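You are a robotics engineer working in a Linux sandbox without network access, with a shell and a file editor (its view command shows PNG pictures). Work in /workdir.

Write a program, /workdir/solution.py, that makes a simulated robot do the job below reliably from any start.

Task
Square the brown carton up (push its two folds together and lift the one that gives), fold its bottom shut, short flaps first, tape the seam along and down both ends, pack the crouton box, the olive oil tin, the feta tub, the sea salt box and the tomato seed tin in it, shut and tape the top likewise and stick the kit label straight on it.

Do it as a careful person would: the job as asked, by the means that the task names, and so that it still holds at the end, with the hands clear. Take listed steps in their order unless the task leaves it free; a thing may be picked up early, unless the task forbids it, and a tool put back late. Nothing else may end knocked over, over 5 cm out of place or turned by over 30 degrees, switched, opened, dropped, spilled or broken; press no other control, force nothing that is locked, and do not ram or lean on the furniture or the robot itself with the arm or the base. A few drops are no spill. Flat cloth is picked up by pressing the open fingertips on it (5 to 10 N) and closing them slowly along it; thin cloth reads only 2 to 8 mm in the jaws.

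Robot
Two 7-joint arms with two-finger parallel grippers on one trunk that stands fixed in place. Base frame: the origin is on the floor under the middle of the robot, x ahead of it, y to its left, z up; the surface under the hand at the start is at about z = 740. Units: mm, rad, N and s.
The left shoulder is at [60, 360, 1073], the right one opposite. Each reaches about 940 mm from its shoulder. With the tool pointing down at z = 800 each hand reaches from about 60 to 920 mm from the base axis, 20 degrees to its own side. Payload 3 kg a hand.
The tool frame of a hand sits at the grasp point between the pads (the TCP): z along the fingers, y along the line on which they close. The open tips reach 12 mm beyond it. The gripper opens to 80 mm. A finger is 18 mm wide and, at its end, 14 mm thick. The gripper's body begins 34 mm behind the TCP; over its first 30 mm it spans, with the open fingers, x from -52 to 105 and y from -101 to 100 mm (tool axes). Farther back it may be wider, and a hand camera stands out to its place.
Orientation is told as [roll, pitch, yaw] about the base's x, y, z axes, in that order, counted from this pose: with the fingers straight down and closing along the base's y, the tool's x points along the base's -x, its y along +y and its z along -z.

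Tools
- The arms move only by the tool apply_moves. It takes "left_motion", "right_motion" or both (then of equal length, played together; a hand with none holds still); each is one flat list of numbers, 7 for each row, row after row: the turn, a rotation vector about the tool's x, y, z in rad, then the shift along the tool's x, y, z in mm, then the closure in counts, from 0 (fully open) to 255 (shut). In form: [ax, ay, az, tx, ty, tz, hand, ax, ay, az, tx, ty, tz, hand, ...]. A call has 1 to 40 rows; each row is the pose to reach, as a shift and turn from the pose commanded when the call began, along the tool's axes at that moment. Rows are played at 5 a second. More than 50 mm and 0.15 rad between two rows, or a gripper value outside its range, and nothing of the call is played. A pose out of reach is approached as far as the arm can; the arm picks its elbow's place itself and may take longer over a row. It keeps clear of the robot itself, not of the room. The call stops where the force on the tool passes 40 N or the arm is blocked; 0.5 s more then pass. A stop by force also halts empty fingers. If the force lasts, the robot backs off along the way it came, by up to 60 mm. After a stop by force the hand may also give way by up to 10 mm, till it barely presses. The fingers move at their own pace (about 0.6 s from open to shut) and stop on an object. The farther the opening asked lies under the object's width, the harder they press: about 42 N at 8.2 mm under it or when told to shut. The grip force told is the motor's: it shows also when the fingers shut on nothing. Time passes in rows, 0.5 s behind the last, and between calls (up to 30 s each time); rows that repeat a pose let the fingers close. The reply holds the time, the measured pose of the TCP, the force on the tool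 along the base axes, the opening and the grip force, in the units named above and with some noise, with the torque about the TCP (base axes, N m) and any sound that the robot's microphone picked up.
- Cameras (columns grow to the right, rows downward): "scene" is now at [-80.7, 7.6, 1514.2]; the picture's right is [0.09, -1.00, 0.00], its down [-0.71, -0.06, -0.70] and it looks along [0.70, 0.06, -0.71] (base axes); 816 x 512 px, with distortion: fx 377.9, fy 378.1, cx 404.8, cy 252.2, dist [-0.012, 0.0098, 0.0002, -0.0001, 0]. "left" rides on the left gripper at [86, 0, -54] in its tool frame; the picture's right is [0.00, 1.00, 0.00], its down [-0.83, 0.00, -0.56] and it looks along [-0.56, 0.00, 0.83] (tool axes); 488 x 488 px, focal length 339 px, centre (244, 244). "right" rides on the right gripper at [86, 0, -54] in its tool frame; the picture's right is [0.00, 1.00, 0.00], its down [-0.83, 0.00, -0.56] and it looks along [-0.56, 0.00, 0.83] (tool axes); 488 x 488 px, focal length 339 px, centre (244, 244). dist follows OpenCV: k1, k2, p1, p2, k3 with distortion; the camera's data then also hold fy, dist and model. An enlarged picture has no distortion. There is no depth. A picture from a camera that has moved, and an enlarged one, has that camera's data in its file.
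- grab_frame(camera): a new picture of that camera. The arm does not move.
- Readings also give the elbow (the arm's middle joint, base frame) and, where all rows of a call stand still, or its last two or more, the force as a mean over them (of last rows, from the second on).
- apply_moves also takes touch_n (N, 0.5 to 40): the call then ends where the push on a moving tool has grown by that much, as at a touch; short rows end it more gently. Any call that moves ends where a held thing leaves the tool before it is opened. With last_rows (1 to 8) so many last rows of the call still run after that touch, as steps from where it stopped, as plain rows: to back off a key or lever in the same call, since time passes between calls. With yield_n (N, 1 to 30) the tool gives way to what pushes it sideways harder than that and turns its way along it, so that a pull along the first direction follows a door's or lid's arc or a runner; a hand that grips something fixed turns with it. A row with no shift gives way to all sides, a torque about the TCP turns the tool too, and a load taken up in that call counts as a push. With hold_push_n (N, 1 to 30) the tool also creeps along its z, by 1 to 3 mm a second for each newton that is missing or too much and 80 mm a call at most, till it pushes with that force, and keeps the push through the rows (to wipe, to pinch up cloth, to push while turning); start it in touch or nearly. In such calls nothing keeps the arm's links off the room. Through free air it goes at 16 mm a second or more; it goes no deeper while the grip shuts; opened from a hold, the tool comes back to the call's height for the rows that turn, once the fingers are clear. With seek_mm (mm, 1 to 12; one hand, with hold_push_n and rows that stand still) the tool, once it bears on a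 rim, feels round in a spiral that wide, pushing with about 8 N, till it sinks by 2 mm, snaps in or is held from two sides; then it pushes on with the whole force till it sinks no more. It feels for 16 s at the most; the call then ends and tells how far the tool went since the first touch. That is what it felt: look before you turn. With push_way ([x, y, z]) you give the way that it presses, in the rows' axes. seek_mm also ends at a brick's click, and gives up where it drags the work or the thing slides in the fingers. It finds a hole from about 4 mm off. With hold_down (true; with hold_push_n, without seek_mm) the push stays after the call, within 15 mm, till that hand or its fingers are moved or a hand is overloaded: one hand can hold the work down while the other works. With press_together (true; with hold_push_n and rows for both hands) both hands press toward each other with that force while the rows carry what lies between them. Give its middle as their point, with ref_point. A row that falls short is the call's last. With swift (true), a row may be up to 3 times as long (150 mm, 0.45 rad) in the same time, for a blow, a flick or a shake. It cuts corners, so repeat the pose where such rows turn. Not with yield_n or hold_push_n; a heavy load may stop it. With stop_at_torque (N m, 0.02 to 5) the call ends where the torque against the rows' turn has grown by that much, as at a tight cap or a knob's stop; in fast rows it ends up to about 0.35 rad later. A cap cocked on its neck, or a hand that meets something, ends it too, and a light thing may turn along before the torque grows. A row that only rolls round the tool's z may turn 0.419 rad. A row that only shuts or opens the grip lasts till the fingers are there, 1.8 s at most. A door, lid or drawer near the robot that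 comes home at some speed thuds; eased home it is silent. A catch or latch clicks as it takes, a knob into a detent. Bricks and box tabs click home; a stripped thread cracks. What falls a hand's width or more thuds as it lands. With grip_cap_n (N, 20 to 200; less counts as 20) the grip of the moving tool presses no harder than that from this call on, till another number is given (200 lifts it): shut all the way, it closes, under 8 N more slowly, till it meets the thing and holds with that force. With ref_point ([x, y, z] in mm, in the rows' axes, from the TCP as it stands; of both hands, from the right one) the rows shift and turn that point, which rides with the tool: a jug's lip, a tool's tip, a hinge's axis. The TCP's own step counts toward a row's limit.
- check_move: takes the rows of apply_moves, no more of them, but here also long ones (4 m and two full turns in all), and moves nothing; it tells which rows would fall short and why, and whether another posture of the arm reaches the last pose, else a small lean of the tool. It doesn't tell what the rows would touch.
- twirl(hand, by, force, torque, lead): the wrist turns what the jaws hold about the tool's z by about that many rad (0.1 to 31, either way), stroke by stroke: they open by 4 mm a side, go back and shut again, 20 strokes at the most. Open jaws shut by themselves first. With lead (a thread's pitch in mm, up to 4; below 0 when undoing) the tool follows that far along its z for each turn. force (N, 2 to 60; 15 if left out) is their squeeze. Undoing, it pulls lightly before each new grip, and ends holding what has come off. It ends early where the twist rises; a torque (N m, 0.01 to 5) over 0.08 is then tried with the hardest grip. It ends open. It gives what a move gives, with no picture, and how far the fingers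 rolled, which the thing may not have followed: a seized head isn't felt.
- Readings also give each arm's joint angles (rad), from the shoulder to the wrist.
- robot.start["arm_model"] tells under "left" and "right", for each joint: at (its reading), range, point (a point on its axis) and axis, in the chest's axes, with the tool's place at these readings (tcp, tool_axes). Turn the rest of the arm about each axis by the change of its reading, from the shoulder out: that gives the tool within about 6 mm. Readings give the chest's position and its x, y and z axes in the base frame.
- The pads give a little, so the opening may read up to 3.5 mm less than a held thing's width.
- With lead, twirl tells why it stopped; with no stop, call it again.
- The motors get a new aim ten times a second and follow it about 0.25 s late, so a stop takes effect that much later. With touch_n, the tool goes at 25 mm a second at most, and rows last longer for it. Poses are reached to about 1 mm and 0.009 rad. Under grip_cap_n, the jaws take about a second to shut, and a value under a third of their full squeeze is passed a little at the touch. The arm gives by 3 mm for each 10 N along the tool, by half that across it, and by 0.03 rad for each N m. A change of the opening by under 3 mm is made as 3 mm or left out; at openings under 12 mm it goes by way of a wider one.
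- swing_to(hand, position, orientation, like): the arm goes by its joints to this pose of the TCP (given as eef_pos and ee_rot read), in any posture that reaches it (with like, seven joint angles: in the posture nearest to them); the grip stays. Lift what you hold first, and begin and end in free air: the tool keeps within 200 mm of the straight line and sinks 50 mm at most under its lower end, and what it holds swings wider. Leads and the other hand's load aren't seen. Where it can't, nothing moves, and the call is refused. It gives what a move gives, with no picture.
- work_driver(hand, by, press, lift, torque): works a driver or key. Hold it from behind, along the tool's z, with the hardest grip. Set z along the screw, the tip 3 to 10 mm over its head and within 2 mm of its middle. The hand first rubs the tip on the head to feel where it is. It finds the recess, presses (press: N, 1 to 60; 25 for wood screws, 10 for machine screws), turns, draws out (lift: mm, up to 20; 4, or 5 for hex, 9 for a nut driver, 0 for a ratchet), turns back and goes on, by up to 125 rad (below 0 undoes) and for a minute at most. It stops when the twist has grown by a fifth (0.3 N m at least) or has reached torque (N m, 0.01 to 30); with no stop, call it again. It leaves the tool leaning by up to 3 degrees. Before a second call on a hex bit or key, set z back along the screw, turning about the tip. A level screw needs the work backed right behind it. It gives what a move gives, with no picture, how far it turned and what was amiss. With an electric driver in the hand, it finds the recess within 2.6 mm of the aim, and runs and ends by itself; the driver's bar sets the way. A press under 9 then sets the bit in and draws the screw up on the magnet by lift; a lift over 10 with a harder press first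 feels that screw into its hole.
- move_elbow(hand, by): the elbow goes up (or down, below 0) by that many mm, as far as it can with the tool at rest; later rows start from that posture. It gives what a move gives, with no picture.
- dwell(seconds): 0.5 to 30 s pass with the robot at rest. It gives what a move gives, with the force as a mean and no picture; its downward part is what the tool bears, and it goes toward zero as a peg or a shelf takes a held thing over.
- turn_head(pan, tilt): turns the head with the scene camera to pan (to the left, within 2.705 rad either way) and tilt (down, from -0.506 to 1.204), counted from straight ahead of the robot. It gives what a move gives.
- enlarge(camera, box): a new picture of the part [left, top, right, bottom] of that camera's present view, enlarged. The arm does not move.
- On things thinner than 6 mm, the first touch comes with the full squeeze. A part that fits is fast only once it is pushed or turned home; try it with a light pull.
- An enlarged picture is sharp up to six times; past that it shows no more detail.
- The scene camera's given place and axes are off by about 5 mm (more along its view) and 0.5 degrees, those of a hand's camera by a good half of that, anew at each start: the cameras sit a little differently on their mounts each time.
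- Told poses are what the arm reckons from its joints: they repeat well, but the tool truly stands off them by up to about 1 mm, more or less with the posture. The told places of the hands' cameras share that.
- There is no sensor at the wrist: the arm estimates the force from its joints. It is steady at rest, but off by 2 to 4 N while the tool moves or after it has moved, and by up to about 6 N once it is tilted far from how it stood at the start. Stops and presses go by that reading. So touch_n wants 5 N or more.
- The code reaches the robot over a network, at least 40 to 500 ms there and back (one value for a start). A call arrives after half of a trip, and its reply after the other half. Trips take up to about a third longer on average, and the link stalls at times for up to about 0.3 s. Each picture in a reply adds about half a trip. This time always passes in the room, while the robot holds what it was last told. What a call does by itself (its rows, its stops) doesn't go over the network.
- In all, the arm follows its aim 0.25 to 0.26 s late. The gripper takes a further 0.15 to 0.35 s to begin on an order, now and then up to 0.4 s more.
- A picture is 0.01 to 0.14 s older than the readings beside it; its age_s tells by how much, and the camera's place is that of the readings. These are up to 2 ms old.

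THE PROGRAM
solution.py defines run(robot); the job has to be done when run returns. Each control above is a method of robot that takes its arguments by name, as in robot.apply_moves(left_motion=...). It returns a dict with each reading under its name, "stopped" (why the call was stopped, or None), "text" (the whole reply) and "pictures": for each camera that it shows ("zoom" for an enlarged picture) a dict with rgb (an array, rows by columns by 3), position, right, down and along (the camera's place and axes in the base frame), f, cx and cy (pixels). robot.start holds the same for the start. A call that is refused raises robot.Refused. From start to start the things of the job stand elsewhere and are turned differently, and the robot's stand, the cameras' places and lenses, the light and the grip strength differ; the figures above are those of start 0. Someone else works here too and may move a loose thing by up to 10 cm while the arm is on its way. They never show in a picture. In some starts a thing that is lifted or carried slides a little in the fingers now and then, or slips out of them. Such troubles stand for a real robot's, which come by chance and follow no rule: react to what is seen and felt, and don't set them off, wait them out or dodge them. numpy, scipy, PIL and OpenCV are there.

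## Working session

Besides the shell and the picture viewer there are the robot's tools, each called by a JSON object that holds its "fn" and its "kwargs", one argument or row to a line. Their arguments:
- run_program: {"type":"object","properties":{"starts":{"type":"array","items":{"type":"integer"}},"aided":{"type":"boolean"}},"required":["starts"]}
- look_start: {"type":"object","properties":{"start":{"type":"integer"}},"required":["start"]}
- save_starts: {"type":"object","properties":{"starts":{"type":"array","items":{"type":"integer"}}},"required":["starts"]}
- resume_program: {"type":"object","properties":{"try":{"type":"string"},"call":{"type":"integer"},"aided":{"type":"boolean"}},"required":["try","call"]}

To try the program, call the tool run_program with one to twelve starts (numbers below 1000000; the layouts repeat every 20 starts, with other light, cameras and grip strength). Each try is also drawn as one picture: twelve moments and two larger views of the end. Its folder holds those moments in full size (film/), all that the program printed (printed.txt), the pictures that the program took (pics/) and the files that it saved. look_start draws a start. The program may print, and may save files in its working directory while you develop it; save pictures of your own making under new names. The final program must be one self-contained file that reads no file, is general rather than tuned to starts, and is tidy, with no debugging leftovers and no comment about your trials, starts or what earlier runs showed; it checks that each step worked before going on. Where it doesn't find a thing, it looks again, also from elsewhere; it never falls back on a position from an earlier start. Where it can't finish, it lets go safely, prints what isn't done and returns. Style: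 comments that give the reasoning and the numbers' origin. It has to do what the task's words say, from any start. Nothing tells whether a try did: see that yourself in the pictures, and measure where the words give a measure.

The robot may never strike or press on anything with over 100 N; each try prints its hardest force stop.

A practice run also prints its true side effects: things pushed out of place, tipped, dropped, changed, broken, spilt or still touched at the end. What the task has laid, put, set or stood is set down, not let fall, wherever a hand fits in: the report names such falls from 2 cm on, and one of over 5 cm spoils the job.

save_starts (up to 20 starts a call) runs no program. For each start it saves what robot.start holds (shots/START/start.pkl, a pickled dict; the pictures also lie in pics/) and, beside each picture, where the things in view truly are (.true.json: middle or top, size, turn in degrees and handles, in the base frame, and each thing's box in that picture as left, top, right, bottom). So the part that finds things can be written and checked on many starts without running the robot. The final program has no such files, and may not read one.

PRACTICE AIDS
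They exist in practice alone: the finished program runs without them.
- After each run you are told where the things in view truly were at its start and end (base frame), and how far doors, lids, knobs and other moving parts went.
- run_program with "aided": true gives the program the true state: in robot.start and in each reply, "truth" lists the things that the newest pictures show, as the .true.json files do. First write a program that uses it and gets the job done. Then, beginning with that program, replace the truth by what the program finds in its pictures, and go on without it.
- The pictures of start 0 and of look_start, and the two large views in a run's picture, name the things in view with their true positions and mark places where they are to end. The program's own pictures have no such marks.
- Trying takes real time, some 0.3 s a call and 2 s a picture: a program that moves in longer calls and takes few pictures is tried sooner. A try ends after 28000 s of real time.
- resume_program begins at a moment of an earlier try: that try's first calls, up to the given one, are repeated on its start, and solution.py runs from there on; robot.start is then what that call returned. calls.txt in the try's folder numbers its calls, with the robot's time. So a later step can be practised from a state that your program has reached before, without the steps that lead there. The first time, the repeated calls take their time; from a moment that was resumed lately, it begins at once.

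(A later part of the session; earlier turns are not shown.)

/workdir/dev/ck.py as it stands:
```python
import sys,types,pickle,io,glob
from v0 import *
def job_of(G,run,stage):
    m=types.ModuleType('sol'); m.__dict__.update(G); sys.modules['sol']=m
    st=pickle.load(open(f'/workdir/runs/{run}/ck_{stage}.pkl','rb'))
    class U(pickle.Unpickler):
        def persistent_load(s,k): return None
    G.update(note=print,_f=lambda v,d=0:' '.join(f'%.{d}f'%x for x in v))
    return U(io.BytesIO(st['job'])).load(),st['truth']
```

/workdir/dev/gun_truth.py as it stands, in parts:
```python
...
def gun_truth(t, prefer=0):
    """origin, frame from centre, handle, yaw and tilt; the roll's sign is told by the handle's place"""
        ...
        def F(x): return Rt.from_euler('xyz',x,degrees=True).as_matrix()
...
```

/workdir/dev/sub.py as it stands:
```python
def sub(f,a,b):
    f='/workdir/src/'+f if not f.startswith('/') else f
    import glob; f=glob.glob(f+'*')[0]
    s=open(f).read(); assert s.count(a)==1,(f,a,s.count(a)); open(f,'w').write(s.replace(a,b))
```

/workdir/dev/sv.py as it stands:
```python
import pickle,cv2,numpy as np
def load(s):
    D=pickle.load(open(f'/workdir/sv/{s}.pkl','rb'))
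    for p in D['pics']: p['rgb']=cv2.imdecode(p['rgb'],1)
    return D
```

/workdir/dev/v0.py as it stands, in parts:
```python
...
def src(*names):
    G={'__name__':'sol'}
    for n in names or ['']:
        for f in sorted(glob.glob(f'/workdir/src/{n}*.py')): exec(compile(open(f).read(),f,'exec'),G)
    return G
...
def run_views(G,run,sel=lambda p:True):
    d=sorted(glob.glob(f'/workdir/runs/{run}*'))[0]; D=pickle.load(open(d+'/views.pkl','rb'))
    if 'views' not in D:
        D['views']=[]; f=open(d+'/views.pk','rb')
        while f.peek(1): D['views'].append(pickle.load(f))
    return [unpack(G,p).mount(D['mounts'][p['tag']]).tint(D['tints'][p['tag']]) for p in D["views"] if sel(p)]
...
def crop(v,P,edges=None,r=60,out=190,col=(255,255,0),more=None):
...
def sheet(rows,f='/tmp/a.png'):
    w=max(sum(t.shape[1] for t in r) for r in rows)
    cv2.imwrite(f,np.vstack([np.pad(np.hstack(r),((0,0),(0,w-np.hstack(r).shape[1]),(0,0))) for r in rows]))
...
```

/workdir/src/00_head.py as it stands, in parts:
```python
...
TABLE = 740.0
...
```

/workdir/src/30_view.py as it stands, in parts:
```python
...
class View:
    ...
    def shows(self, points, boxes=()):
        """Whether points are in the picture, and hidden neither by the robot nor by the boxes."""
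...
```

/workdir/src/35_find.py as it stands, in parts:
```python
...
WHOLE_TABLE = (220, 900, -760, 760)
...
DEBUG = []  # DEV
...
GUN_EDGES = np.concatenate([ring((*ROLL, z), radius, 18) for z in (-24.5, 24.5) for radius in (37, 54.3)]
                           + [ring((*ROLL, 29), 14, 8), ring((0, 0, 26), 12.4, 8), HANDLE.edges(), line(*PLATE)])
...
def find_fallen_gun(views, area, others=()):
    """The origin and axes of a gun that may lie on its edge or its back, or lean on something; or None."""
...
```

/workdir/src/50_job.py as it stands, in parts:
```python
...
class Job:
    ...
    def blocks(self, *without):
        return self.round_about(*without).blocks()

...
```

```bash
cd /workdir && cat src/35_find.py
```

```text
# ---------------------------------------------------------------------------------------------
# The things of the job. Sizes were measured in pictures from several sides.

# Length, width and height; hue, its tolerance and the saturation that counts. Feta is white.
GOODS = {
    'crouton box': ((100, 54, 40), (39, 18, 0.42)),
    'olive oil tin': ((90, 50, 32), (95, 36, 0.2)),
    'feta tub': ((70, 52, 36), None),
    'sea salt box': ((70, 46, 32), (211, 30, 0.2)),
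    'tomato seed tin': ((60, 42, 22), (3, 18, 0.13)),
}
WHOLE_TABLE = (220, 900, -760, 760)


def near(xy, reach):
    return xy[0] - reach, xy[0] + reach, xy[1] - reach, xy[1] + reach


def line(*points):
    p = np.array(points, float)
    return np.stack([p[:-1], p[1:]], 1)


def ring(centre, radius, count):
    """A level circle as a polygon whose sides cut it evenly."""
    a = np.linspace(0, 360, count + 1)
    return line(*(np.array(centre) + radius / cos(180 / count) ** (2 / 3) * np.c_[cos(a), sin(a), 0 * a]))


def oblong(cells, middle, size):
    return (np.abs(cells - middle) - np.array(size) / 2).max(-1)


def match(layers, grid, reach, yaws, count=3):
    """The best places (x, y, yaw, score) for shapes that are filled and have a bare rim.

    layers: pairs of a map over the grid and a function that gives the distance from the shape.
    """
    step = grid[1, 0, 0] - grid[0, 0, 0]
    n = int((reach + 16) / step)
    cells = np.stack(np.meshgrid(*[np.arange(-n, n + 1) * step] * 2, indexing='ij'), -1)
    scores = np.zeros((len(yaws),) + grid.shape[:2], np.float32)
    for (i, yaw), (image, shape) in itertools.product(enumerate(yaws), layers):
        out = shape(cells @ rz(yaw)[:2, :2])
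        fill, rim = out < 0, (out > 4) & (out < 16)
        kernel = (fill / fill.sum() - rim / rim.sum()).astype(np.float32)
        scores[i] += cv2.filter2D(image, -1, kernel, borderType=cv2.BORDER_CONSTANT) / len(layers)
    best, turned, found = scores.max(0), scores.argmax(0), []
    for _ in range(count):
        i = np.unravel_index(best.argmax(), best.shape)
        found.append((*grid[i][:2], yaws[turned[i]], best[i]))
        best[norm(grid[..., :2] - grid[i][:2]) < 50] = -1
    return [f for f in found if f[3] > max(0.08, 0.25 * found[0][3])]


def best_fit(model, places, spread, views, others, least, turns=(0,), pitch=7.0):
    """The numbers (x, y, yaw) of the place where both colour and edges agree best, or None; and how well."""
    best, top = None, 0
    for place, extra in itertools.product(places, turns):
        x, quality = fit(model, np.add(place[:3], (0, 0, extra)), spread, views, others, pitch)
        filled = max(p[3] * (norm(x[:2] - p[:2]) < 40) for p in places)
        if DEBUG: DEBUG.append((quality, filled))  # DEV
        if quality > least and quality * min(filled / 0.2, 1) > top:
            best, top = x, quality * min(filled / 0.2, 1)
    return best, top


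DEBUG = []  # DEV


def good_model(size, foot):
    def model(x):
        # Edges are rounded by about 1 mm, and a frame is printed 2.5 mm inside the top's outline.
        box = standing(x, x[2], np.subtract(size, (1.6, 1.6, 0.4)), foot)
        frame = np.array([(1, 1), (1, -1), (-1, -1), (-1, 1), (1, 1)]) * (np.array(size[:2]) / 2 - 2.5)
        return np.concatenate([box.edges(), line(*box.at(np.c_[frame, [size[2] / 2] * 5]))]), [box]

    return model


def find_good(name, views, area, others=(), floor=TABLE):
    """The block of one of the goods, or None. It stands on whichever face, on the floor or on another of them.

    The block's second axis is the one to grasp it across. others: the blocks that can hide it. Those
    among them that are no bigger than the goods can bear it.
    """
    (length, width, height), hue = GOODS[name]
    bearers = [None]
    if floor > TABLE:
        bearers += [box for box in others if norm(box.half) < 62]
        if name == 'crouton box':
            hue = 29, 18, 0.65  # in the carton's brown light only its saturation tells it from the card
    best, top = None, 0
    on_side = (length, height, width) if length > 75 else (height, length, width)
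    for size in ((length, width, height), on_side, (height, width, length)):
        for bearer in bearers:
            foot = top_of(bearer) if bearer else floor
            grid = plane_grid(*(near(bearer.centre, 90) if bearer else area), 4.0, foot + size[2])
            # Its sides have its colour too. They smear the top's outline one way and the foot's the other way.
            image = sum(mean_of_views(views, grid - Z * down, (lambda v, p: colour(v, p, *hue)) if hue else whiteness,
                                      others) for down in (0, size[2] - 2)) / 2
            for box in others:
                image[box.distance(grid - Z * size[2] / 2) < -3] = 0
            places = match([(image, lambda c: oblong(c, 0, size[:2]))], grid, np.hypot(*size[:2]) / 2,
                           np.arange(0, 180, 10), 5)
            places = [p for p in places if floor == TABLE or p[3] > 0.2]  # the carton's shades pass for red
            # Glare on the top can shift the colour's middle, and a squat box can seem turned by a quarter.
            for spread in ((5, 5, 7), (10, 10, 9)):
                x, quality = best_fit(good_model(size, foot), places, spread, views, others, 0.48, (0, 90))
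                quality += 0.05 * (size[2] == height)  # it seldom lies otherwise than flat
                if x is not None and quality > top and (not bearer or bearer.distance(np.r_[x[:2], foot - 5]) < 5):
                    best, top = standing(x, x[2], size, foot), quality
                if quality > 0.67:
                    break
        if top > 0.67:
            break
    return best


# The flat carton in its own axes: the flaps for the bottom toward -x, the folds at y = +-206.5.
# Seen from above are a short wall (left of the slots at y = 35) and a long wall.
FLAT_EDGES = np.concatenate([
    line((-48, 206.5, 746), (48, 206.5, 746)), line((-48, -206.5, 752), (48, -206.5, 752)),
    *[line((55 * s, -202.6, 752.6), (137.3 * s, -202.6, 752.6), (137.3 * s, 33, 752.6), (55 * s, 33, 752.6))
      for s in (1, -1)],
    *[line((55 * s, 203, 747), (133.7 * s, 203, 747), (133.7 * s, 37, 752.6), (55 * s, 37, 752.6)) for s in (1, -1)]])


def flat_block(flat):
    return standing(flat, flat[2], (275, 413, 13))


def card(view, points):
    """Card is some 12 degrees yellower than the wood."""
    return colour(view, points, WOOD + 13, 9, 0.14)


def find_flat(views, area, others=()):
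    """Middle and yaw of the flat carton, or None."""
    grid = plane_grid(*area, 6.0, TABLE + 10)
    image = mean_of_views(views, grid, card, others)
    places = match([(image, lambda c: oblong(c, 0, (272, 410)))], grid, 250, np.arange(-90, 90, 4), 2)
    return best_fit(lambda x: (FLAT_EDGES @ rz(x[2]).T + [x[0], x[1], 0], []), places, (7, 7, 2.5), views, others,
                    0.5, pitch=12)[0]


# The tape gun lies on its side plate. Its axes: the origin in the middle of the roller, x from the
# handle to the roller, y toward the roll and the blade, z up from the plate.
GUN_LEVEL = TABLE + 29
ROLL = np.array([-105, 60.0])
HANDLE = Box((-230.5, 32.7, 0), np.eye(3), (129, 21, 30))
PLATE = np.array([(x, y, -29) for x, y in ((-178, 71), (-72, 71), (5, 2), (0, -7), (-35, 3), (-178, 17), (-178, 71))])
GUN_TOP = np.concatenate([ring((*ROLL, 24.5), 37, 16), ring((*ROLL, 24.5), 54.3, 20), ring((0, 0, 26), 12.4, 8),
                          HANDLE.edges(False)])
GUN_EDGES = np.concatenate([ring((*ROLL, z), radius, 18) for z in (-24.5, 24.5) for radius in (37, 54.3)]
                           + [ring((*ROLL, 29), 14, 8), ring((0, 0, 26), 12.4, 8), HANDLE.edges(), line(*PLATE)])
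GUN_BOXES = [Box((*ROLL, 0), rz(a), (101, 42, 50)) for a in (0, 45, 90, 135)] + [
    Box((*ROLL, 0), np.eye(3), (28, 28, 58)), HANDLE,
    Box((-35, 15, 0), rz(-20), (100, 36, 54)), Box((-125, 44, -27), np.eye(3), (106, 54, 4))]
GUN_BALLS = np.array([[0, 0, 0, 35], [*ROLL, 0, 62], [-50, 25, 0, 45], [-220, 33, 0, 25], [-275, 33, 0, 25]])
# Roll and pitch of the ways in which it can come to rest: on its plate, its back, either edge and
# its nose, or leaning on something.
GUN_RESTS = ((0, 0), (180, -4), (90, -7), (-90, -21), (-90, 44), (45, -6), (135, -6), (-45, -17), (-135, -17))


def gun_boxes(origin, frame):
    return [Box(origin + frame @ b.centre, frame @ b.axes, 2 * b.half) for b in GUN_BOXES]


def on_table(xy, frame):
    """The gun's origin and axes with its handle over xy and its lowest point on the table."""
    return np.r_[xy - (frame @ HANDLE.centre)[:2], TABLE - (GUN_EDGES @ frame[2]).min()], frame


def mint(view, points):
    """The green of the gun's hub and handle."""
    return colour(view, points, 142, 36, 0.1)


def find_fallen_gun(views, area, others=()):
    """The origin and axes of a gun that may lie on its edge or its back, or lean on something; or None."""
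    handle = HANDLE.at(np.outer(np.linspace(-58, 58, 8), X))
    tape = np.array([(*(ROLL + 47 * np.array([cos(a), sin(a)])), 0) for a in range(0, 181, 30)] + [(0, 0, -15), (0, 0, 15)])

    def likeness(origins, frames, blocks=()):
        """From whichever side they are seen, the handle is green and the tape is orange."""
        green, orange = (mean_of_views(views, origins[:, None] + points @ np.swapaxes(frames, 1, 2), measure, blocks).mean(1)
                         for points, measure in ((handle, mint), (tape, lambda v, p: colour(v, p, 30, 16, 0.5))))
        return green * (0.5 + orange)

    def guesses(roll, pitch):
        origin, frame = on_table(np.zeros(2), ry(pitch) @ rx(roll))
        grid = plane_grid(*area, 5.0, (origin + frame @ HANDLE.centre)[2])
        for place in match([(mean_of_views(views, grid, mint, others), lambda c: oblong(c, 0, (125, 28)))], grid, 70,
                           np.arange(0, 180, 15), 5):
            places = grid_of(range(-24, 25, 8), range(-24, 25, 8), range(0, 360, 8)) + (*place[:2], 0)
            origins, frames = spread_out(origin[None], places)[:, 0], rz(places[:, 2]) @ frame
            worth = likeness(origins, frames)
            yield (origins[worth.argmax()], frames[worth.argmax()]), worth.max()

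    def fitted(gun, spread):
        def moved(x):
            frame = rz(x[3]) @ gun[1] @ ry(x[4]) @ rx(x[5])
            return on_table((gun[0] + gun[1] @ HANDLE.centre)[:2] + x[:2], frame)[0] + x[2] * Z, frame

        def model(x):
            origin, frame = moved(x)
            return origin + GUN_EDGES @ frame.T, gun_boxes(origin, frame)

        x, quality = fit(model, np.zeros(6), spread, views, others)
        origin, frame = moved(x)
        return (origin, frame), quality * min(1, likeness(origin[None], frame[None], others)[0] / 0.6)

    fits = [guess for rest in GUN_RESTS for guess in guesses(*rest)]
    for count, spread in ((12, (7, 7, 1, 4, 2, 6)), (3, (4, 4, 2, 3, 4, 6))):
        fits = [fitted(gun, spread) for gun, _ in sorted(fits, key=lambda f: -f[1])[:count]]
    if DEBUG: DEBUG.append(fits)  # DEV
    gun, quality = max(fits, key=lambda f: f[1], default=(None, 0))
    return gun if quality > 0.5 else None


def find_gun(views, area, others=()):
    """The gun's origin and axes, or None. Unless it has fallen, it lies on its plate."""
    grid = plane_grid(*area, 4.0, GUN_LEVEL + 20)
    image = mean_of_views(views, grid, mint, others)
    layers = [(image, lambda c: norm(c) - 37), (image, lambda c: oblong(c, HANDLE.centre[:2] - ROLL, (129, 22)))]

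    def origin(x):
        return np.array([x[0], x[1], GUN_LEVEL]) - rz(x[2]) @ [*ROLL, 0]

    def model(x):
        o, frame = origin(x), rz(x[2])
        return o + GUN_TOP @ frame.T, [Box(o + frame @ HANDLE.centre, frame, 2 * HANDLE.half)]

    x, quality = best_fit(model, match(layers, grid, 200, np.arange(-180, 180, 5), 2), (4, 4, 3), views, others, 0.45)
    gun = None if x is None else (origin(x), rz(x[2]))
    return gun if quality > 0.58 else find_fallen_gun(views, area, others) or gun


# The label lies on its feeder, x from its free end to its green band; the feeder's middle is 26 mm
# along x from the label's.
LABEL_LEVEL = TABLE + 75
LABEL_EDGES = np.concatenate([line((35, 38.5, 0), (-57.5, 38.5, 0), (-57.5, -38.5, 0), (35, -38.5, 0), (35, 38.5, 0)),
                              line((35, 38.5, 0), (57.5, 38.5, 0), (57.5, -38.5, 0), (35, -38.5, 0))])


def find_label(views, area, others=()):
    """Middle and yaw of the label on its feeder, or None."""
    grid = plane_grid(*area, 4.0, LABEL_LEVEL)
    layers = [(mean_of_views(views, grid, whiteness, others), lambda c: oblong(c, (-11, 0), (92, 76))),
              (mean_of_views(views, grid, lambda v, p: colour(v, p, 112, 40, 0.15), others),
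               lambda c: oblong(c, (46, 0), (22, 76)))]
    return best_fit(lambda x: (LABEL_EDGES @ rz(x[2]).T + [x[0], x[1], LABEL_LEVEL], []),
                    match(layers, grid, 70, np.arange(-180, 180, 8)), (4, 4, 5), views, others, 0.5)[0]


def label_boxes(label):
    """The label, with the room under its free end, and its feeder."""
    return [standing(label, label[2], (116, 78, 76)),
            standing(label[:2] + (rz(label[2]) @ [26, 0, 0])[:2], label[2], (118, 120, 75))]


def find_front(views, others):
    """x of the table's front edge. The scene camera also sees the lower edge of the 30 mm top."""
    def model(x):
        top = Box((x[0] + 300, 0, TABLE - 15), rz(x[1]), (600, 1000, 30))
        return np.concatenate([line(top.at((-300, -450, z)), top.at((-300, 450, z))) for z in (-15, 15)]), [top]

    return max((fit(model, (x, 0), (12, 0.5), views, others, 25, (1, 0.2)) for x in range(220, 500, 40)),
               key=lambda f: f[1])[0][0]


def leaflet_box(x):
    """The leaflet is an A3 sheet that leans back by 27 degrees; x tells its foot's middle and its yaw."""
    frame = rz(x[2]) @ ry(27)
    return Box(np.r_[x[:2], TABLE + 2] + frame @ (60, 0, 148.5), frame, (120, 420, 297))


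def find_leaflet(views, front):
    """The block of the leaflet and its stand, or None."""
    def model(x):
        return line(*leaflet_box(x).at(np.array([(-1, 1, 1), (-1, 1, -1), (-1, -1, -1), (-1, -1, 1), (-1, 1, 1)])
                                       * (60, 210, 148.5))), []

    # From the robot's head the sheet covers the table behind its foot. The wall, as white, is 700 mm back.
    grid = plane_grid(front + 250, front + 620, -600, 600, 8.0, TABLE)
    image = mean_of_views([v for v in views if v.camera == 'scene'], grid, lambda v, p: whiteness(v, p, 0.2))
    places = match([(image, lambda c: oblong(c, (30, 0), (60, 440)))], grid, 230, np.arange(-21, 22, 3), 6)
    x = best_fit(model, places, (8, 12, 2), views, (), 0.4, pitch=15)[0]
    return None if x is None else leaflet_box(x)


def find_clutter(views, known, front):
    """Points over the things on the table that are no part of the job: no picture shows wood there."""
    grid = plane_grid(front + 20, 900, -850, 850, 5.0, TABLE)
    bare, seen = np.zeros((2,) + grid.shape[:2], bool)
    for v in views:
        shown = v.shows(grid)
        _, s, light = v.hsv(grid)
        bare |= shown & (colour(v, grid, WOOD + 1, 9, 0.12) > 0.8) & (s < 0.6) & (light > 0.2)
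        seen |= shown
    for box in known:
        bare |= box.distance(grid + Z) < 25
    return grid[::2, ::2][ndimage.binary_opening(seen & ~bare, np.ones((5, 5)))[::2, ::2]]


# For each thing: how to find it, the blocks that it fills, and how far it reaches from the first one.
THINGS = {
    'flat carton': (find_flat, lambda flat: [flat_block(flat)], 260),
    'tape gun': (find_gun, lambda gun: gun_boxes(*gun), 210),
    'kit label': (find_label, label_boxes, 80),
    **{name: (functools.partial(find_good, name), lambda box: [box], 70) for name in GOODS},
}
```

```bash
cd /workdir && cat src/67_tape.py
```

```text
# ---------------------------------------------------------------------------------------------
# Taping

def grasp_gun(job, hand, grip, opening):
    """Take the gun by its handle with a grip that is told in its axes; tells whether it is in the hand."""
    def step():
        return shifted(placed(grip, *job.seen['tape gun']), 0, opening + 20)

    arms = job.arms
    job.go(**{hand: [shifted(back(step(), 70), 60 * Z), step()]})
    if job.look('tape gun', [hand]) > 25:
        return False
    arms.move(25, **{hand: [back(step(), 70), back(step(), 30)]})
    if not arms.move(touch=10, **{hand: [step()]}):
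        arms.jaws(cap=200, **{hand: 0})
        if abs(arms.opening(hand) - opening) < 4:
            job.gun_home = job.gun_home or job.seen['tape gun']
            job.hold(hand, 'tape gun', grip, np.c_[(GUN_BALLS[:, :3] - grip[0]) @ grip[1], GUN_BALLS[:, 3]])
            arms.nudge(**{hand: 30 * Z})
            arms.nudge(25, **{hand: 80 * Z})
            return True
        arms.jaws(**{hand: opening + 20})
    arms.move(25, **{hand: [back(step(), 70)]})
    return False


def grip_worth(job, hand, grip):
    """Above 0 if the hand has room for this grip on the gun as it lies, and the arm can get there."""
    step, blocks = shifted(placed(grip, *job.seen['tape gun']), 0, 50), job.blocks('tape gun')
    path = [shifted(back(step, 70), 60 * Z), back(step, 70), step]
    room = min(gap_to(blocks, *path) - 5, hand_points(step)[:, 2].min() - TABLE - 2, 10)
    return room if room < 0 else min(room, 50 * margin(blocks, **{hand: path}) + 2)


def carry_gun(job):
    """Bring a fallen gun toward its home, and tip it from its back on its edge or from there on its plate.

    Tells whether there is a way to do that.
    """
    def plan(hand, grip):
        origin, frame = on_table(np.zeros(2), ry(10 * (roll != 0)) @ rx(roll))  # nose down, to give the hand room
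        step = shifted(placed(grip, origin, frame), 0, 70)
        step = shifted(step, Z * max(0, TABLE + 8 - hand_points(step)[:, 2].min()))
        zone = underside([step, back(step, 60)], gun_boxes(origin, frame) + gun_boxes(*on_table(np.zeros(2), np.eye(3))))
        low = spread_out(zone[zone[:, 2] < TABLE + 120][::10], places)[..., :2]
        cost = (0.3 * norm(places - home) + 10 * np.maximum(0, 30 - cKDTree(job.clutter[:, :2]).query(low)[0].min(1))
                + 20 * np.maximum(0, job.room.front + 40 - spread_out(origin + GUN_BALLS[1:4, :3] @ frame.T, places)[..., 0].min(1)))
        choice = job.round_about('tape gun').choose(places, cost, zone, lambda p: margin(**{hand: way(step, p)}))
        return choice, hand, grip, way(step, choice.place)

    def way(step, place):
        step = placed(step, place * (1, 1, 0), rz(place[2]))
        return [shifted(step, 130 * Z), step, back(step, 60)]

    arms, (origin, frame) = job.arms, job.seen['tape gun']
    lies = int(round(np.degrees(np.arctan2(frame[2, 1], frame[2, 2])) / 90)) % 4
    roll = (0, 42, -95, -42)[lies]  # past its balance, which is at 54 from one edge, 70 from the other and 111 from its back
    upright = rx(-90 * lies)
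    grips = [(HANDLE.at((x, 0, 0)) + 3 * upright[:, 2], upright @ ry(lean) @ DOWN @ rz(turned), 0)
             for x in (36, 10) for lean in (0, -25, 25) for turned in (0, 180)]  # the plate reaches to 52
    own = gun_boxes(np.zeros(3), np.eye(3))
    grips = [g for g in grips if gap_to(own, shifted(g, 0, 50)) > 3]
    home = np.r_[(job.gun_home[0] + job.gun_home[1] @ HANDLE.centre)[:2], Box(*job.gun_home, (0, 0, 0)).yaw()]
    places = home + grid_of(range(-120, 241, 30), range(-120, 421, 30), range(-180, 180, 20))
    for hand in HANDS[::-1]:
        plans = [plan(hand, grip) for grip in [g for g in grips if grip_worth(job, hand, g) > 0][:4]]
        choice, hand, grip, (high, step, away) = min(plans, key=lambda p: p[0].cost, default=(None, 0, 0, (0, 0, 0)))
        note('carry gun', lies, [round(p[0].cost) for p in plans], choice and (_f(choice.place), choice.hinder, hand))  # DEV
        if choice and choice.cost < 600:
            break
    else:
        return False
    clear_for(job, choice)
    if grasp_gun(job, hand, grip, 30 if lies % 2 else 22):
        arms.lift(TABLE + 200, hand)  # held behind its weight, the gun may nod
        job.go(**{hand: [shifted(s, 0, 0) for s in (high, step, away)]})
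        arms.move(20, **{hand: [shifted(step, 30 * Z, 0)]})
        arms.move(6, touch=9, **{hand: [shifted(step, 0, 0)]})
        job.let_go(hand, 70)
        arms.ease(**{hand: [back(arms.aim[hand], 60)]})
        arms.ease(25, **{hand: [shifted(arms.aim[hand], 90 * Z)]})
    return True


def drag_gun(job):
    """Draw a gun that cannot be grasped by the top of its roll to where there is more room."""
    boxes, room = gun_boxes(*job.seen['tape gun']), job.round_about('tape gun')
    points, middle = np.concatenate([skin(box) for box in boxes]), boxes[0].centre
    top = np.r_[middle[:2], points[norm((points - middle)[:, :2]) < 20, 2].max() + 12]
    hand = 'left' if middle[1] > 0 else 'right'

    def worth(by):
        reach = norm((middle + by - MIRROR[hand] @ SHOULDER)[:2])
        return (sum(min(room.gap(points + by * part), 70) for part in (0.3, 0.6, 1)) - 0.5 * abs(reach - 520)
                - 3 * max(0, job.room.front + 90 - (middle + by)[0]) - 3 * max(0, abs((middle + by)[1]) - 460))

    by = max((rz(a) @ (110, 0, 0) for a in range(0, 360, 15)), key=worth)
    presses = [(top, rz(yaw) @ ry(lean) @ DOWN, 12) for lean in (0, -20) for yaw in range(-180, 180, 15)]
    path = easiest(hand, [[p, shifted(p, by)] for p in presses], room.blocks())
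    note('drag gun', _f(top), _f(by))  # DEV
    job.go(**{hand: [shifted(path[0], 110 * Z)] + path})
    if job.look('tape gun', [hand]) < 15:
        drag(job.arms, 12, **{hand: path})
        job.remove('tape gun')


def take_gun(job):
    for _ in range(12):
        if 'tape gun' not in job.room.things:
            job.find_again('tape gun')
        note('gun', _f(job.seen['tape gun'][0] + job.seen['tape gun'][1] @ (-141.5, 49.5, 0)), _f(Rotation.from_matrix(job.seen['tape gun'][1]).as_euler('xyz', degrees=True)), 'true', *[_P.truth['green tape gun'][k] for k in ('centre', 'yaw', 'tilt')])  # DEV
        if job.gun_home and (job.seen['tape gun'][1][2, 2] < 0.99 or grip_worth(job, 'right', GUN_GRIP) < 0):
            if not carry_gun(job):
                drag_gun(job)
        elif grasp_gun(job, 'right', GUN_GRIP, 22):
            return
    raise Unfinished('cannot pick up the tape gun')


def put_gun_back(job):
    arms = job.arms
    if 'right' not in job.held:
        take_gun(job)
    step = placed(job.grip['right'], *job.gun_home)
    job.go(right=[shifted(step, 110 * Z), step])
    arms.move(25, right=[shifted(step, 40 * Z)])
    arms.move(6, right=[shifted(step, 8 * Z)])  # a gun that has tipped in the jaws lands 20 mm early
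    arms.move(CREEP, right=[shifted(step, Z)])
    job.let_go('right', 42)
    job.put('tape gun', job.gun_home)
    arms.ease(25, right=[back(arms.aim['right'], 60), shifted(back(arms.aim['right'], 60), 60 * Z)])


def lay_tape(job):
    """Run the gun up the right end, along the seam and down the left end, and cut the tape."""
    def hold(c):
        """The left hand shuts both flaps with its open jaws, which leave the tape's lane free."""
        return [c.fingers_on(1, 0, 62, height, 64, 50) for height in (120, 60, 0)]

    def gun(y, height, angle):
        return placed(job.grip['right'], *c.gun(y, height, angle))

    def roller():
        """Where the roller is aimed: along the seam, and above the top."""
        return ((gun_at(arms.aim['right'], job.grip['right'])[0] - c.origin) @ c.frame - 7.5 * Z)[1:]

    def tell(tag):  # DEV
        note(tag, _f(roller(), 1), 'F', _f(arms.force('right') @ c.frame), 'T', _f(arms.reading['right_torque'] @ c.frame, 1), '|', _f(arms.force('left') @ c.frame), arms.heard.count('rip'), 'snap' in arms.heard)  # DEV

    arms = job.arms
    if 'right' not in job.held:
        take_gun(job)
    c = job.come_to_carton(lambda c: {'right': [placed(job.grip['right'], *c.gun(*way)) for way in [(-175, 80, 5)] + TAPE_WAY],
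                                      'left': hold(c)})
    grip = find_gun_grip(job.views, arms.pose('right'), job.grip['right'])
    if grip is None:
        put_gun_back(job)
        raise Stopped('the gun does not sit right in the jaws')
    job.grip['right'] = grip
    true_gun()  # DEV
    arms.move(20, left=hold(c)[1:2])
    free = {'left': arms.force('left')}
    arms.move(7, left=hold(c)[2:])
    arms.press(20, 14, free, left=-Z)
    tell('held')  # DEV
    arms.move(25, right=[gun(-175, 80, 5), gun(-170, -45, 5)])
    arms.move(right=[gun(-150, -45, 5), gun(-144, -45, 5)])
    # The roller, 12 mm in radius, presses with about 6 N when aimed 7 mm too deep. The arm's reading of
    # the force is too rough to go by alone; but the tape rips when it sticks, which it does from 4 N on.
    free, arms.heard = {'right': arms.force('right')}, ''
    for wall in range(-131, -118, 2):
        stuck = 'rip' in arms.heard
        arms.move(CREEP, right=[gun(wall, -45, 5)])
        if stuck:
            break
    tell('wall')  # DEV
    if 'rip' not in arms.heard:
        raise Stopped('the tape does not stick')
    arms.move(6, right=[gun(wall, -3, 5)] + [gun(-END - (-END - wall) * cos(a), -3 + 12.5 * sin(a), 5) for a in (20, 45, 70, 90)]
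              + [gun(-105, 9.5, 5)])
    tell('corner')  # DEV
    arms.press(7, 6, free, right=-Z)
    top = roller()[1]
    tell('top')  # DEV
    arms.move(right=[gun(-20, top, 5)])
    # 100 mm of tape hold the flaps down.
    arms.nudge(6, left=12 * Z)
    arms.ease(FAST, left=[shifted(arms.aim['left'], c.frame @ (0, 110, 110))])
    job.stand_by('left')
    arms.move(right=[gun(112, top, 5)])
    tell('end')  # DEV
    # To roll down the end the gun must trail far over, and the left hand must hold the carton again.
    arms.move(right=[gun(112, 24, 5)] + [gun(112, 24, angle) for angle in np.linspace(5, -58, 9)])
    holds = [c.steadying(height) for height in (70, 0, -8)]
    job.go(left=holds)
    arms.move(20, left=[shifted(holds[1], 10 * Z)])
    free = {'left': arms.force('left')}
    arms.move(CREEP, left=[holds[1]])
    arms.press(18, 11, free, left=-Z)
    tell('held')  # DEV
    # Pressed on while it rounds this corner, the roller would hook behind it.
    arms.move(5, right=[gun(118, 14, -58)] + [gun(END + 16 * sin(a), 16 * cos(a), -58) for a in (0, 30, 60, 90)]
              + [gun(END + 17, -14, -58)])
    # Pushed down the wall ahead of the hand, it would dig in and shove the carton. So it presses step by step.
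    wall, deepest = END + 9, END + 1
    for height in (-14, -32, -47, -52, -TAIL):
        arms.move(6, right=[gun(wall + 9, roller()[1], -58), gun(wall + 9, height, -58)])
        arms.heard = ''
        for y in np.arange(wall + 1.5, deepest, -1.5):
            arms.move(CREEP, right=[gun(y, height, -58)])
            if 'rip' in arms.heard:
                wall, deepest = y, y - 3.5
                break
        tell('wall')  # DEV
    wall = roller()[0]
    for angle in range(-48, -27, 4):  # tipped up, the gun sets its blade on the tape
        arms.move(right=[gun(wall, -TAIL, angle)])
        if 'snap' in arms.heard:
            break
    tell(angle)  # DEV
    job.carton = c.with_flaps(SHUT, True)
    arms.move(right=[gun(150, -TAIL, angle)])
    arms.ease(25, right=[gun(150, -50, -55), gun(148, 35, -55)], left=[shifted(holds[0], 30 * Z)])
    job.stand_by('left')
    arms.ease(30, right=[gun(100, 45, -50), gun(60, 45, 5), gun(-175, 70, 5)])


def tape(job):
    for _ in range(3):
        job.attempt(lay_tape)
        job.attempt(put_gun_back)
        c = job.look_at_carton(job.carton)
        DEBUG[:] = [0]; note('taped', _f(taped_share(job.views, c), 2), _f([d.min() for d in DEBUG[1:]], 2)); DEBUG.clear()  # DEV
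        if c.taped and taped_share(job.views, c).min() > 0.7:
            return
    raise Unfinished('the tape does not hold all along')
```

```bash
cd /workdir && cat dev/fallen_test.py x/drop_gun.py dev/gun_truth.py; cat src/50_job.py
```

```text
from v0 import *
from ck import job_of
from gun_truth import gun_truth
G=src(); globals().update(G)
def err(g,T): return '%3.0f/%3.0f'%(norm((g[0]+g[1]@HANDLE.centre)-(T[0]+T[1]@HANDLE.centre)),np.degrees(norm(rotvec(g[1].T@T[1]))))
def test(run,V,others,tag=''):
    T=gun_truth(V[-1].info['truth']['green tape gun']); DEBUG[:]=[0]; t=time.time()
    g=find_fallen_gun(V,WHOLE_TABLE,others); F=sorted(DEBUG[-1],key=lambda f:-f[1]); DEBUG.clear()
    f=None
    print(run,tag,len(V),T[2].round(),'%.0fs'%(time.time()-t),' '.join('%.2f:%s'%(q,err(g,T)) for g,q in F[:4]),'flat',f and err(f,T))
for run,c,st in (('089_start53',181,'tape_bottom'),('084_start53',193,'tape_bottom'),('077_start15',169,'tape_bottom'),('076_start1',664,'tape_top'),('081_start30',233,'tape_bottom')):
    V=run_views(G,run,lambda p:p["call"]>c and not (run=="077_start15" and p["call"]<190)); job,_=job_of(G,run,st); o=job.blocks('tape gun')
    for n in sorted({5,9,len(V)}):
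        if n<=len(V): test(run,V[:n],o)
def tape(job):
    """drop the gun on purpose from the way to the carton, then recover"""
    arms = job.arms
    for k, (dx, dy, z, roll, pitch, yaw) in enumerate(DROPS):
        job.attempt(take_gun)
        o, F = job.gun_home
        fr = rz(yaw) @ F @ ry(pitch) @ rx(roll); mid = o + F @ (-130, 45, 0) + (dx, dy, z)
        step = placed(job.grip['right'], mid - fr @ (-130, 45, 0), fr)
        try: job.go(right=[step])
        except Stopped as why: note('no drop', why); job.withdraw(str(why)); continue
        job.let_go('right', 80); arms.ease(25, right=[back(arms.aim['right'], 50)]); job.withdraw('')
        note('#### drop', k)
        job.attempt(put_gun_back)
        job.stand_by('right'); job.eyes.scene(near(mid, 200)); t = _P.truth['green tape gun']
        note('#### home', _f(np.array(t['centre']) - o - F @ (-141.5, 49.5, 0)), t['yaw'], t['tilt'])
import numpy as np
from scipy.optimize import least_squares
from scipy.spatial.transform import Rotation as Rt
def gun_truth(t, prefer=0):
    """origin, frame from centre, handle, yaw and tilt; the roll's sign is told by the handle's place"""
    c,h=np.array(t['centre'],float),np.array(t['handles'][0],float); best=[]
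    for r0 in (0,60,-60,120,-120,180):
        def F(x): return Rt.from_euler('xyz',x,degrees=True).as_matrix()
        def miss(x):
            R=F(x); return np.r_[R@(-92.5,-16.8,0)-(h-c), (np.degrees(np.arccos(np.clip(R[2,2],-1,1)))-t['tilt'])*1.5, (x[2]-t['yaw']+180)%360-180]
        s=least_squares(miss,(r0+1,1,t['yaw'])); R=F(s.x); o=c-R@(-141.5,49.5,0)
        low=min((o+R@p)[2] for p in [(-105+54*np.cos(a),60+54*np.sin(a),z) for a in np.arange(0,6.3,.3) for z in(-24,24)]+[(-295,y,z) for y in(22,43) for z in(-15,15)]+[(0,0,25),(0,0,-29)])
        best.append((s.cost+0.2*max(0,738-low)**2,o,R,s.x))
    return min(best,key=lambda b:b[0])[1:]


# ---------------------------------------------------------------------------------------------
# Keeping track of the table

def above(x, y, z, yaw=0, pitch=0, hand='left'):
    """A step with open jaws pointing down, told for the left hand and mirrored for the right."""
    return np.array([x, y * SIDE[hand], z], float), rz(yaw * SIDE[hand]) @ ry(pitch) @ DOWN, 80


STAND_BY = (380, 540, 1100)  # here a hand is out of the head's sight of the table
# Turning the hands between the pictures tells where the cameras sit on them.
FIRST_LOOKS = (STAND_BY, (430, 330, 1080), (450, 240, 1080, -60), (600, 260, 1080, -130), (520, 300, 1060, -50, 30),
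               (560, 190, 1100, 0, -8))
FURTHER_LOOKS = ((450, 520, 1020, 0, 15), (620, 480, 1020, -50, 15), (420, 400, 1000, 50), (680, 330, 1050, -20, 20),
                 (340, 200, 1020, 0, 15))


CLEAR_LEVEL = TABLE + 290  # over the flaps of the carton, whichever way up it stands
ANYWHERE = standing((600, 0), 0, (760, 1500, 190))  # the room that a lost thing may take up
CARTON_SEEN = 0.42  # a right fit shows over half of the edges, a wrong one a third at most


class Job:
    """The robot, and where the things were last seen."""

    def __init__(self, robot):
        self.arms = Arms(robot)
        self.eyes = Eyes(self.arms)
        self.room, self.seen, self.views = Room({}, 0), {}, []
        self.carton = self.clutter = self.tube_place = self.work_place = None
        self.gun_home = None
        self.zones = []  # points that the hands and the carton are going to need
        self.aloft = False  # whether the carton is in the air between the hands
        self.held, self.grip = {}, {}  # for each hand: the name of what it holds, and how it holds it
        self.packed = {}  # the goods in the carton, as blocks in its axes

    def put(self, name, place):
        self.seen[name], self.room.things[name] = place, THINGS[name][1](place)

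    def remove(self, name):
        self.room.things.pop(name, None)

    def hold(self, hand, name, grip, balls):
        self.remove(name)
        self.held[hand], self.grip[hand], self.arms.load[hand] = name, grip, np.array(balls, float)
        self.arms.width[hand] = self.arms.opening(hand)

    def let_go(self, hand, opening):
        self.held.pop(hand, None)
        self.arms.width.pop(hand, None)
        self.arms.load[hand] = NO_LOAD
        self.arms.jaws(**{hand: opening})

    def withdraw(self, why):
        """After a stop, take the hands out of the work. What they still hold, they keep."""
        arms = self.arms
        if self.aloft:
            self.aloft = False
            arms.move(touch=8, **{h: [shifted(arms.aim[h], -160 * Z)] for h in HANDS})
        arms.take(arms.robot.dwell(seconds=1.5))  # jaws that have lost a thing shut, and the thing comes to rest
        for hand in HANDS:
            if self.held.get(hand) == 'kit label':
                if f'({hand} hand): the held thing left' in why:
                    self.let_go(hand, 14)
            elif arms.aim[hand][2] == 0 and arms.opening(hand) < arms.width.get(hand, 90) - 8:
                self.let_go(hand, min(80, arms.opening(hand) + 14))
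        for hand in HANDS[::-1]:  # the left hand may be holding the carton against the right one
            centres, radii = arms.balls(hand)
            low = CLEAR_LEVEL - (centres[:, 2] - radii)[len(ARM_RADII):].min()
            if low > 0:
                arms.ease(6, **{hand: [shifted(back(arms.aim[hand], 30), 20 * Z)]})
                arms.ease(25, **{hand: [shifted(arms.aim[hand], max(0, low - 20) * Z)]})

    def attempt(self, step, *more):
        """Do a step; where a move of it is stopped, withdraw and do it again."""
        why = None
        for _ in range(5):
            try:
                if why:
                    self.withdraw(why)
                return step(self, *more)
            except (Stopped, self.arms.robot.Refused) as stop:
                why = str(stop)
                note('AGAIN', step.__name__, why[:90], [f'{f.name}:{f.lineno}' for f in _tb.extract_tb(stop.__traceback__)[1:]])  # DEV
        raise Unfinished(why)

    def round_about(self, *without):
        """The room with the carton in it, and without these things."""
        room = self.room.without(*without)
        room.things['carton'] = [self.carton.block()] if self.carton else []
        return room

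    def blocks(self, *without):
        return self.round_about(*without).blocks()

    def go(self, *more, **paths):
        """Take the hands, one after the other, to the first steps of their paths. more: further blocks to go round."""
        blocks = self.room.blocks() + list(more) + (self.carton.outline()[1] if self.carton else [])
        for hand, path in paths.items():
            self.arms.travel(hand, path, blocks, len(paths) == 1)

    def stand_by(self, *hands):
        self.go(**{h: [above(*STAND_BY, hand=h)] for h in hands})

    def seek(self, name, views, reach=None):
        """Find a thing within reach of where it was, or anywhere."""
        find, _, size = THINGS[name]
        area = WHOLE_TABLE if reach is None else near(THINGS[name][1](self.seen[name])[0].centre, size + reach)
        place = find(views, area, self.blocks(name))
        if place is not None:
            self.put(name, place)
        return place is not None

    def search(self, names, views=(), hands=HANDS):
        """Look from more and more places till the things are found."""
        views = list(views)
        for look in (None,) + FURTHER_LOOKS:
            if look:
                self.go(ANYWHERE, **{h: [above(*look, hand=h)] for h in hands})
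                views += [self.eyes.hand(h) for h in hands]
            names = [name for name in names if not self.seek(name, views)]
            if not names:
                return
        raise Unfinished('cannot find the ' + ' or the '.join(names))

    def find_again(self, name):
        hands = [h for h in HANDS if h not in self.held]
        self.remove(name)
        self.arms.lift(CLEAR_LEVEL, *hands)
        self.go(ANYWHERE, **{h: [above(*STAND_BY, hand=h)] for h in hands})
        self.search([name], self.overview() + [self.eyes.hand(h) for h in hands], hands)

    def look(self, name, hands):
        """Look at a thing again from where the hands are; tells by how much it has moved."""
        old = THINGS[name][1](self.seen[name])
        views = [self.eyes.hand(h) for h in hands]
        if not self.seek(name, views, 15):
            views.append(self.eyes.scene(near(old[0].centre, THINGS[name][2] + 120)))
            if not self.seek(name, views, 120):
                self.find_again(name)
                return np.inf
        return max(cdist(a.corners(), b.corners()).min(1).max() for a, b in zip(old, self.room.things[name]))

    def overview(self):
        return [self.eyes.scene((300, 1000, y - 200, y + 200), TABLE + 120) for y in (430, 0, -430)]

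    def look_round(self):
        """Someone may have moved something; tells whether it is so."""
        self.stand_by(*HANDS)
        views, before = self.overview() + [self.eyes.hand(h) for h in HANDS], dict(self.room.things)
        for name in THINGS.keys() & before.keys():
            old = self.seen[name]
            if self.seek(name, views, 15) or self.seek(name, views, 120):
                if cdist(before[name][0].corners(), self.room.things[name][0].corners()).min(1).max() < 9:
                    self.put(name, old)  # that came from closer pictures
        return any(norm(before[name][0].centre - self.room.things[name][0].centre) > 0 for name in before)

    def see_carton(self, hands, spread=(5, 3, 1, 4)):
        """Measure the carton from where the hands are; tells by how much its corners have moved."""
        old, blocks = self.carton, self.room.blocks()
        self.views = [self.eyes.hand(h) for h in hands] + [self.eyes.scene(near(old.xy, 190), old.origin[2] + FLAP)]
        # Once the flaps are creased, tape may hold them down or not.
        guesses = [old] + [old.with_flaps(CREASED if old.taped else SHUT, not old.taped)] * int(old.flaps.min() > 30)
        c, quality = max((find_carton(self.views, g, blocks, spread) for g in guesses), key=lambda f: f[1])
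        if quality < CARTON_SEEN:
            note('carton not there q%.2f' % quality)  # DEV
            self.views[-1] = self.eyes.scene(near(old.xy, 290), old.origin[2] + FLAP)
            c, quality = max((search_carton(self.views, g, blocks, spread) for g in guesses), key=lambda f: f[1])
        note('carton', _f(c.xy), _f([c.yaw, c.skew], 1), _f(c.flaps), c.taped, 'q%.2f' % quality, true_carton())  # DEV
        if quality < CARTON_SEEN:
            raise Unfinished('cannot find the carton')
        self.carton = c
        return norm(c.xy - old.xy) + 2.6 * abs(c.yaw - old.yaw)

    def look_at_carton(self, guess, spread=(7, 4, 1, 4)):
        """Measure the carton well, with the hands over its ends."""
        self.carton = guess
        for _ in range(3):
            self.go(**{h: [self.carton.view_from(SIDE[h])] for h in HANDS})
            if self.see_carton(HANDS, spread) < 50:
                break
        return self.carton

    def come_to_carton(self, paths):
        """Take the hands to the first steps of paths(carton), and see that it has stayed where it was."""
        for _ in range(4):
            c = self.carton
            self.go(**paths(c))
            if self.see_carton(list(paths(c))) < 7:
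                self.carton = c
                return c
            if not self.held:
                self.look_at_carton(self.carton)
        raise Unfinished('the carton does not stay in its place')


def survey(job):
    """Look at the table from all sides, calibrate the cameras and find everything."""
    arms, eyes = job.arms, job.eyes
    arms.move(FAST, **{h: [(np.r_[arms.aim[h][0][:2] - (30, 0), STAND_BY[2]], arms.aim[h][1], 80),
                           above(*STAND_BY, hand=h)] for h in HANDS})
    eyes.aim_head()
    views = job.overview()
    for look in FIRST_LOOKS:
        arms.move(FAST, **{h: [above(*look, hand=h)] for h in HANDS})
        views += [eyes.hand(h) for h in HANDS]
    eyes.mounts, eyes.tints = calibrate(views), tints(views)
    for v in views:
        v.tint(eyes.tints[v.camera])
    job.search(THINGS, views)
    job.room.front = find_front(views, job.blocks())
    leaflet = find_leaflet(views, job.room.front)
    if leaflet:  # only an obstacle, which need not be there
        job.room.things['leaflet'] = [leaflet]
    job.clutter = find_clutter(views, job.blocks(), job.room.front)
```

```bash
cd /workdir && cat > /tmp/t1.py <<'E'
from v0 import *
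from gun_truth import gun_truth
G=src(); globals().update(G)
V=run_views(G,'089_start53',lambda p:p["call"]>181)
t=V[-1].info['truth']['green tape gun']; print(t)
T=gun_truth(t); print(T[0].round(1),T[2].round(1))
E=T[0]+GUN_EDGES@T[1].T
z=E[...,2]; print('lowest of edges',z.min(), GUN_EDGES.reshape(-1,3)[z.reshape(-1).argsort()[:6]].round())
print(TABLE)
for v in V: print(v.camera, v.info.get('call'))
E
./py /tmp/t1.py; cat dev/v0.py | head -60
```

```text
{'name': 'green tape gun', 'centre': [532.0, -435.0, 827.0], 'size': [307.0, 125.0, 58.0], 'yaw': 75.0, 'tilt': 90, 'foot_top_z': [671.0, 983.0], 'handles': [[519.0, -482.0, 908.0]]}
[ 566.2 -308.9  753.5] [-90.1  48.7  74.8]
lowest of edges 737.800762073088 [[-63.  95.  24.]
 [-63.  95.  24.]
 [-63.  95. -24.]
 [-63.  95. -24.]
 [  9.   9.  26.]
 [  9.   9.  26.]]
740.0
scene 183
scene 184
scene 185
left 186
right 187
left 192
right 193
left 198
right 199
left 206
right 207
left 214
right 215
left 222
right 223
import sys,time,pickle,glob,numpy as np,cv2
sys.path.insert(0,'/workdir/dev')
from sv import load
def src(*names):
    G={'__name__':'sol'}
    for n in names or ['']:
        for f in sorted(glob.glob(f'/workdir/src/{n}*.py')): exec(compile(open(f).read(),f,'exec'),G)
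    return G
TR=pickle.load(open('/workdir/sv/truths.pkl','rb'))
def unpack(G,p):
    p=dict(p); p['rgb']=cv2.imdecode(p['rgb'],1)[...,::-1]; v=G['View'](p,p['tag']); v.screen=cv2.imdecode(p["screen"],0); v.info=p; return v
def views(G,s,cal=True):
    P=load(s)['pics'][1:]; E=pickle.load(open('/workdir/sv/cal.pkl','rb'))[s]
    V=[G['View'](p,p['tag'] if p['tag'] in ('left','right') else 'scene') for p in P]
    for v in V:
        v.mount(E[v.camera])
        if v.camera!='scene': v.screen[335:,:125]=1; v.screen[335:,363:]=1
    t=G['tints'](V); G['TINT']=t
    return [v.tint(t[v.camera]) for v in V]
def flat_truth(T):
    t=T['brown carton']; a=np.radians(t['yaw']); return np.array(t['centre'][:2])+85*np.array([np.cos(a),np.sin(a)]),t['yaw']+90
def run_views(G,run,sel=lambda p:True):
    d=sorted(glob.glob(f'/workdir/runs/{run}*'))[0]; D=pickle.load(open(d+'/views.pkl','rb'))
    if 'views' not in D:
        D['views']=[]; f=open(d+'/views.pk','rb')
        while f.peek(1): D['views'].append(pickle.load(f))
    return [unpack(G,p).mount(D['mounts'][p['tag']]).tint(D['tints'][p['tag']]) for p in D["views"] if sel(p)]
def carton_of(G,v):
    k=v.info['carton']; return G['Carton'](k['xy'],k['yaw'],k['bottom_up'],k['skew'],k['flaps'],k.get('taped',False))
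def show(G,v,c=None,h=300,E=None,P=()):
    im=masked(v)
    if E is None: E,P=(c or carton_of(G,v)).outline()
    for e in E:
        p=np.linspace(e[0],e[1],12); p=p[v.shows(p,P)]
        for u in v.project(p): cv2.circle(im,(int(u[0]*8-4),int(u[1]*8-4)),10,(255,255,0),-1,cv2.LINE_AA,3)
    return fitw(im,h)
def crop(v,P,edges=None,r=60,out=190,col=(255,255,0),more=None):
    uv=v.project(P); k=r*v.f/np.linalg.norm(P-v.eye); z=out/(2*k)
    M=np.array([[z,0,out/2-z*(uv[0]-.5)-.5],[0,z,out/2-z*(uv[1]-.5)-.5]]); im=cv2.warpAffine(masked(v),M,(out,out),flags=cv2.INTER_CUBIC)
    for E,c in ((edges,col),(more,(255,0,255))):
        if E is not None:
            for e in E:
                p=e[0]+(e[1]-e[0])*np.linspace(0,1,max(2,int(np.linalg.norm(e[1]-e[0])*out/r/16)))[:,None]
                for u in (v.project(p)-uv)*z+out/2-.5: cv2.circle(im,(int(round(u[0]*8)),int(round(u[1]*8))),6,c,-1,cv2.LINE_AA,3)
    return im
def masked(v):
    im=v.rgb[...,::-1].copy(); m=v.screen.astype(np.uint8); im[cv2.dilate(m,np.ones((3,3)))>m]=(0,0,255); return im
def sheet(rows,f='/tmp/a.png'):
    w=max(sum(t.shape[1] for t in r) for r in rows)
    cv2.imwrite(f,np.vstack([np.pad(np.hstack(r),((0,0),(0,w-np.hstack(r).shape[1]),(0,0))) for r in rows]))
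def fitw(im,h): return cv2.resize(im,(im.shape[1]*h//im.shape[0],h),interpolation=cv2.INTER_AREA)
```

```bash
cd /workdir && ./py - <<'E'
from sub import sub
sub('35_','(-90, 44)','(-90, 49)')
E
cat > /tmp/t1.py <<'E'
from v0 import *
from gun_truth import gun_truth
from ck import job_of
G=src(); globals().update(G)
V=run_views(G,'089_start53',lambda p:p["call"]>181)
job,_=job_of(G,'089_start53','tape_bottom'); o=job.blocks('tape gun')
t=V[-1].info['truth']['green tape gun']
T=gun_truth(t)
DEBUG[:]=[0]
g=find_fallen_gun(V[:5],WHOLE_TABLE,o); F=sorted(DEBUG[-1],key=lambda f:-f[1]); DEBUG.clear()
for g,q in F: print(round(q,2),g[0].round(),Rotation.from_matrix(g[1]).as_euler('xyz',degrees=True).round())
g=F[0][0]
E=T[0]+GUN_EDGES@T[1].T; E2=g[0]+GUN_EDGES@g[1].T
P=T[0]+T[1]@(-140,45,0)
VV=[v for v in V if v.shows(P[None])[0]]
sheet([[crop(v,P,E,190,400,more=None) for v in VV[:3]],[crop(v,P,None,190,400) for v in VV[:3]]])
E
./py /tmp/t1.py
```

```text
0.7 [ 567. -307.  752.] [-91.  49.  74.]
0.69 [ 568. -307.  752.] [-91.  49.  74.]
0.33 [542. 330. 765.] [134.  -4. -95.]
```

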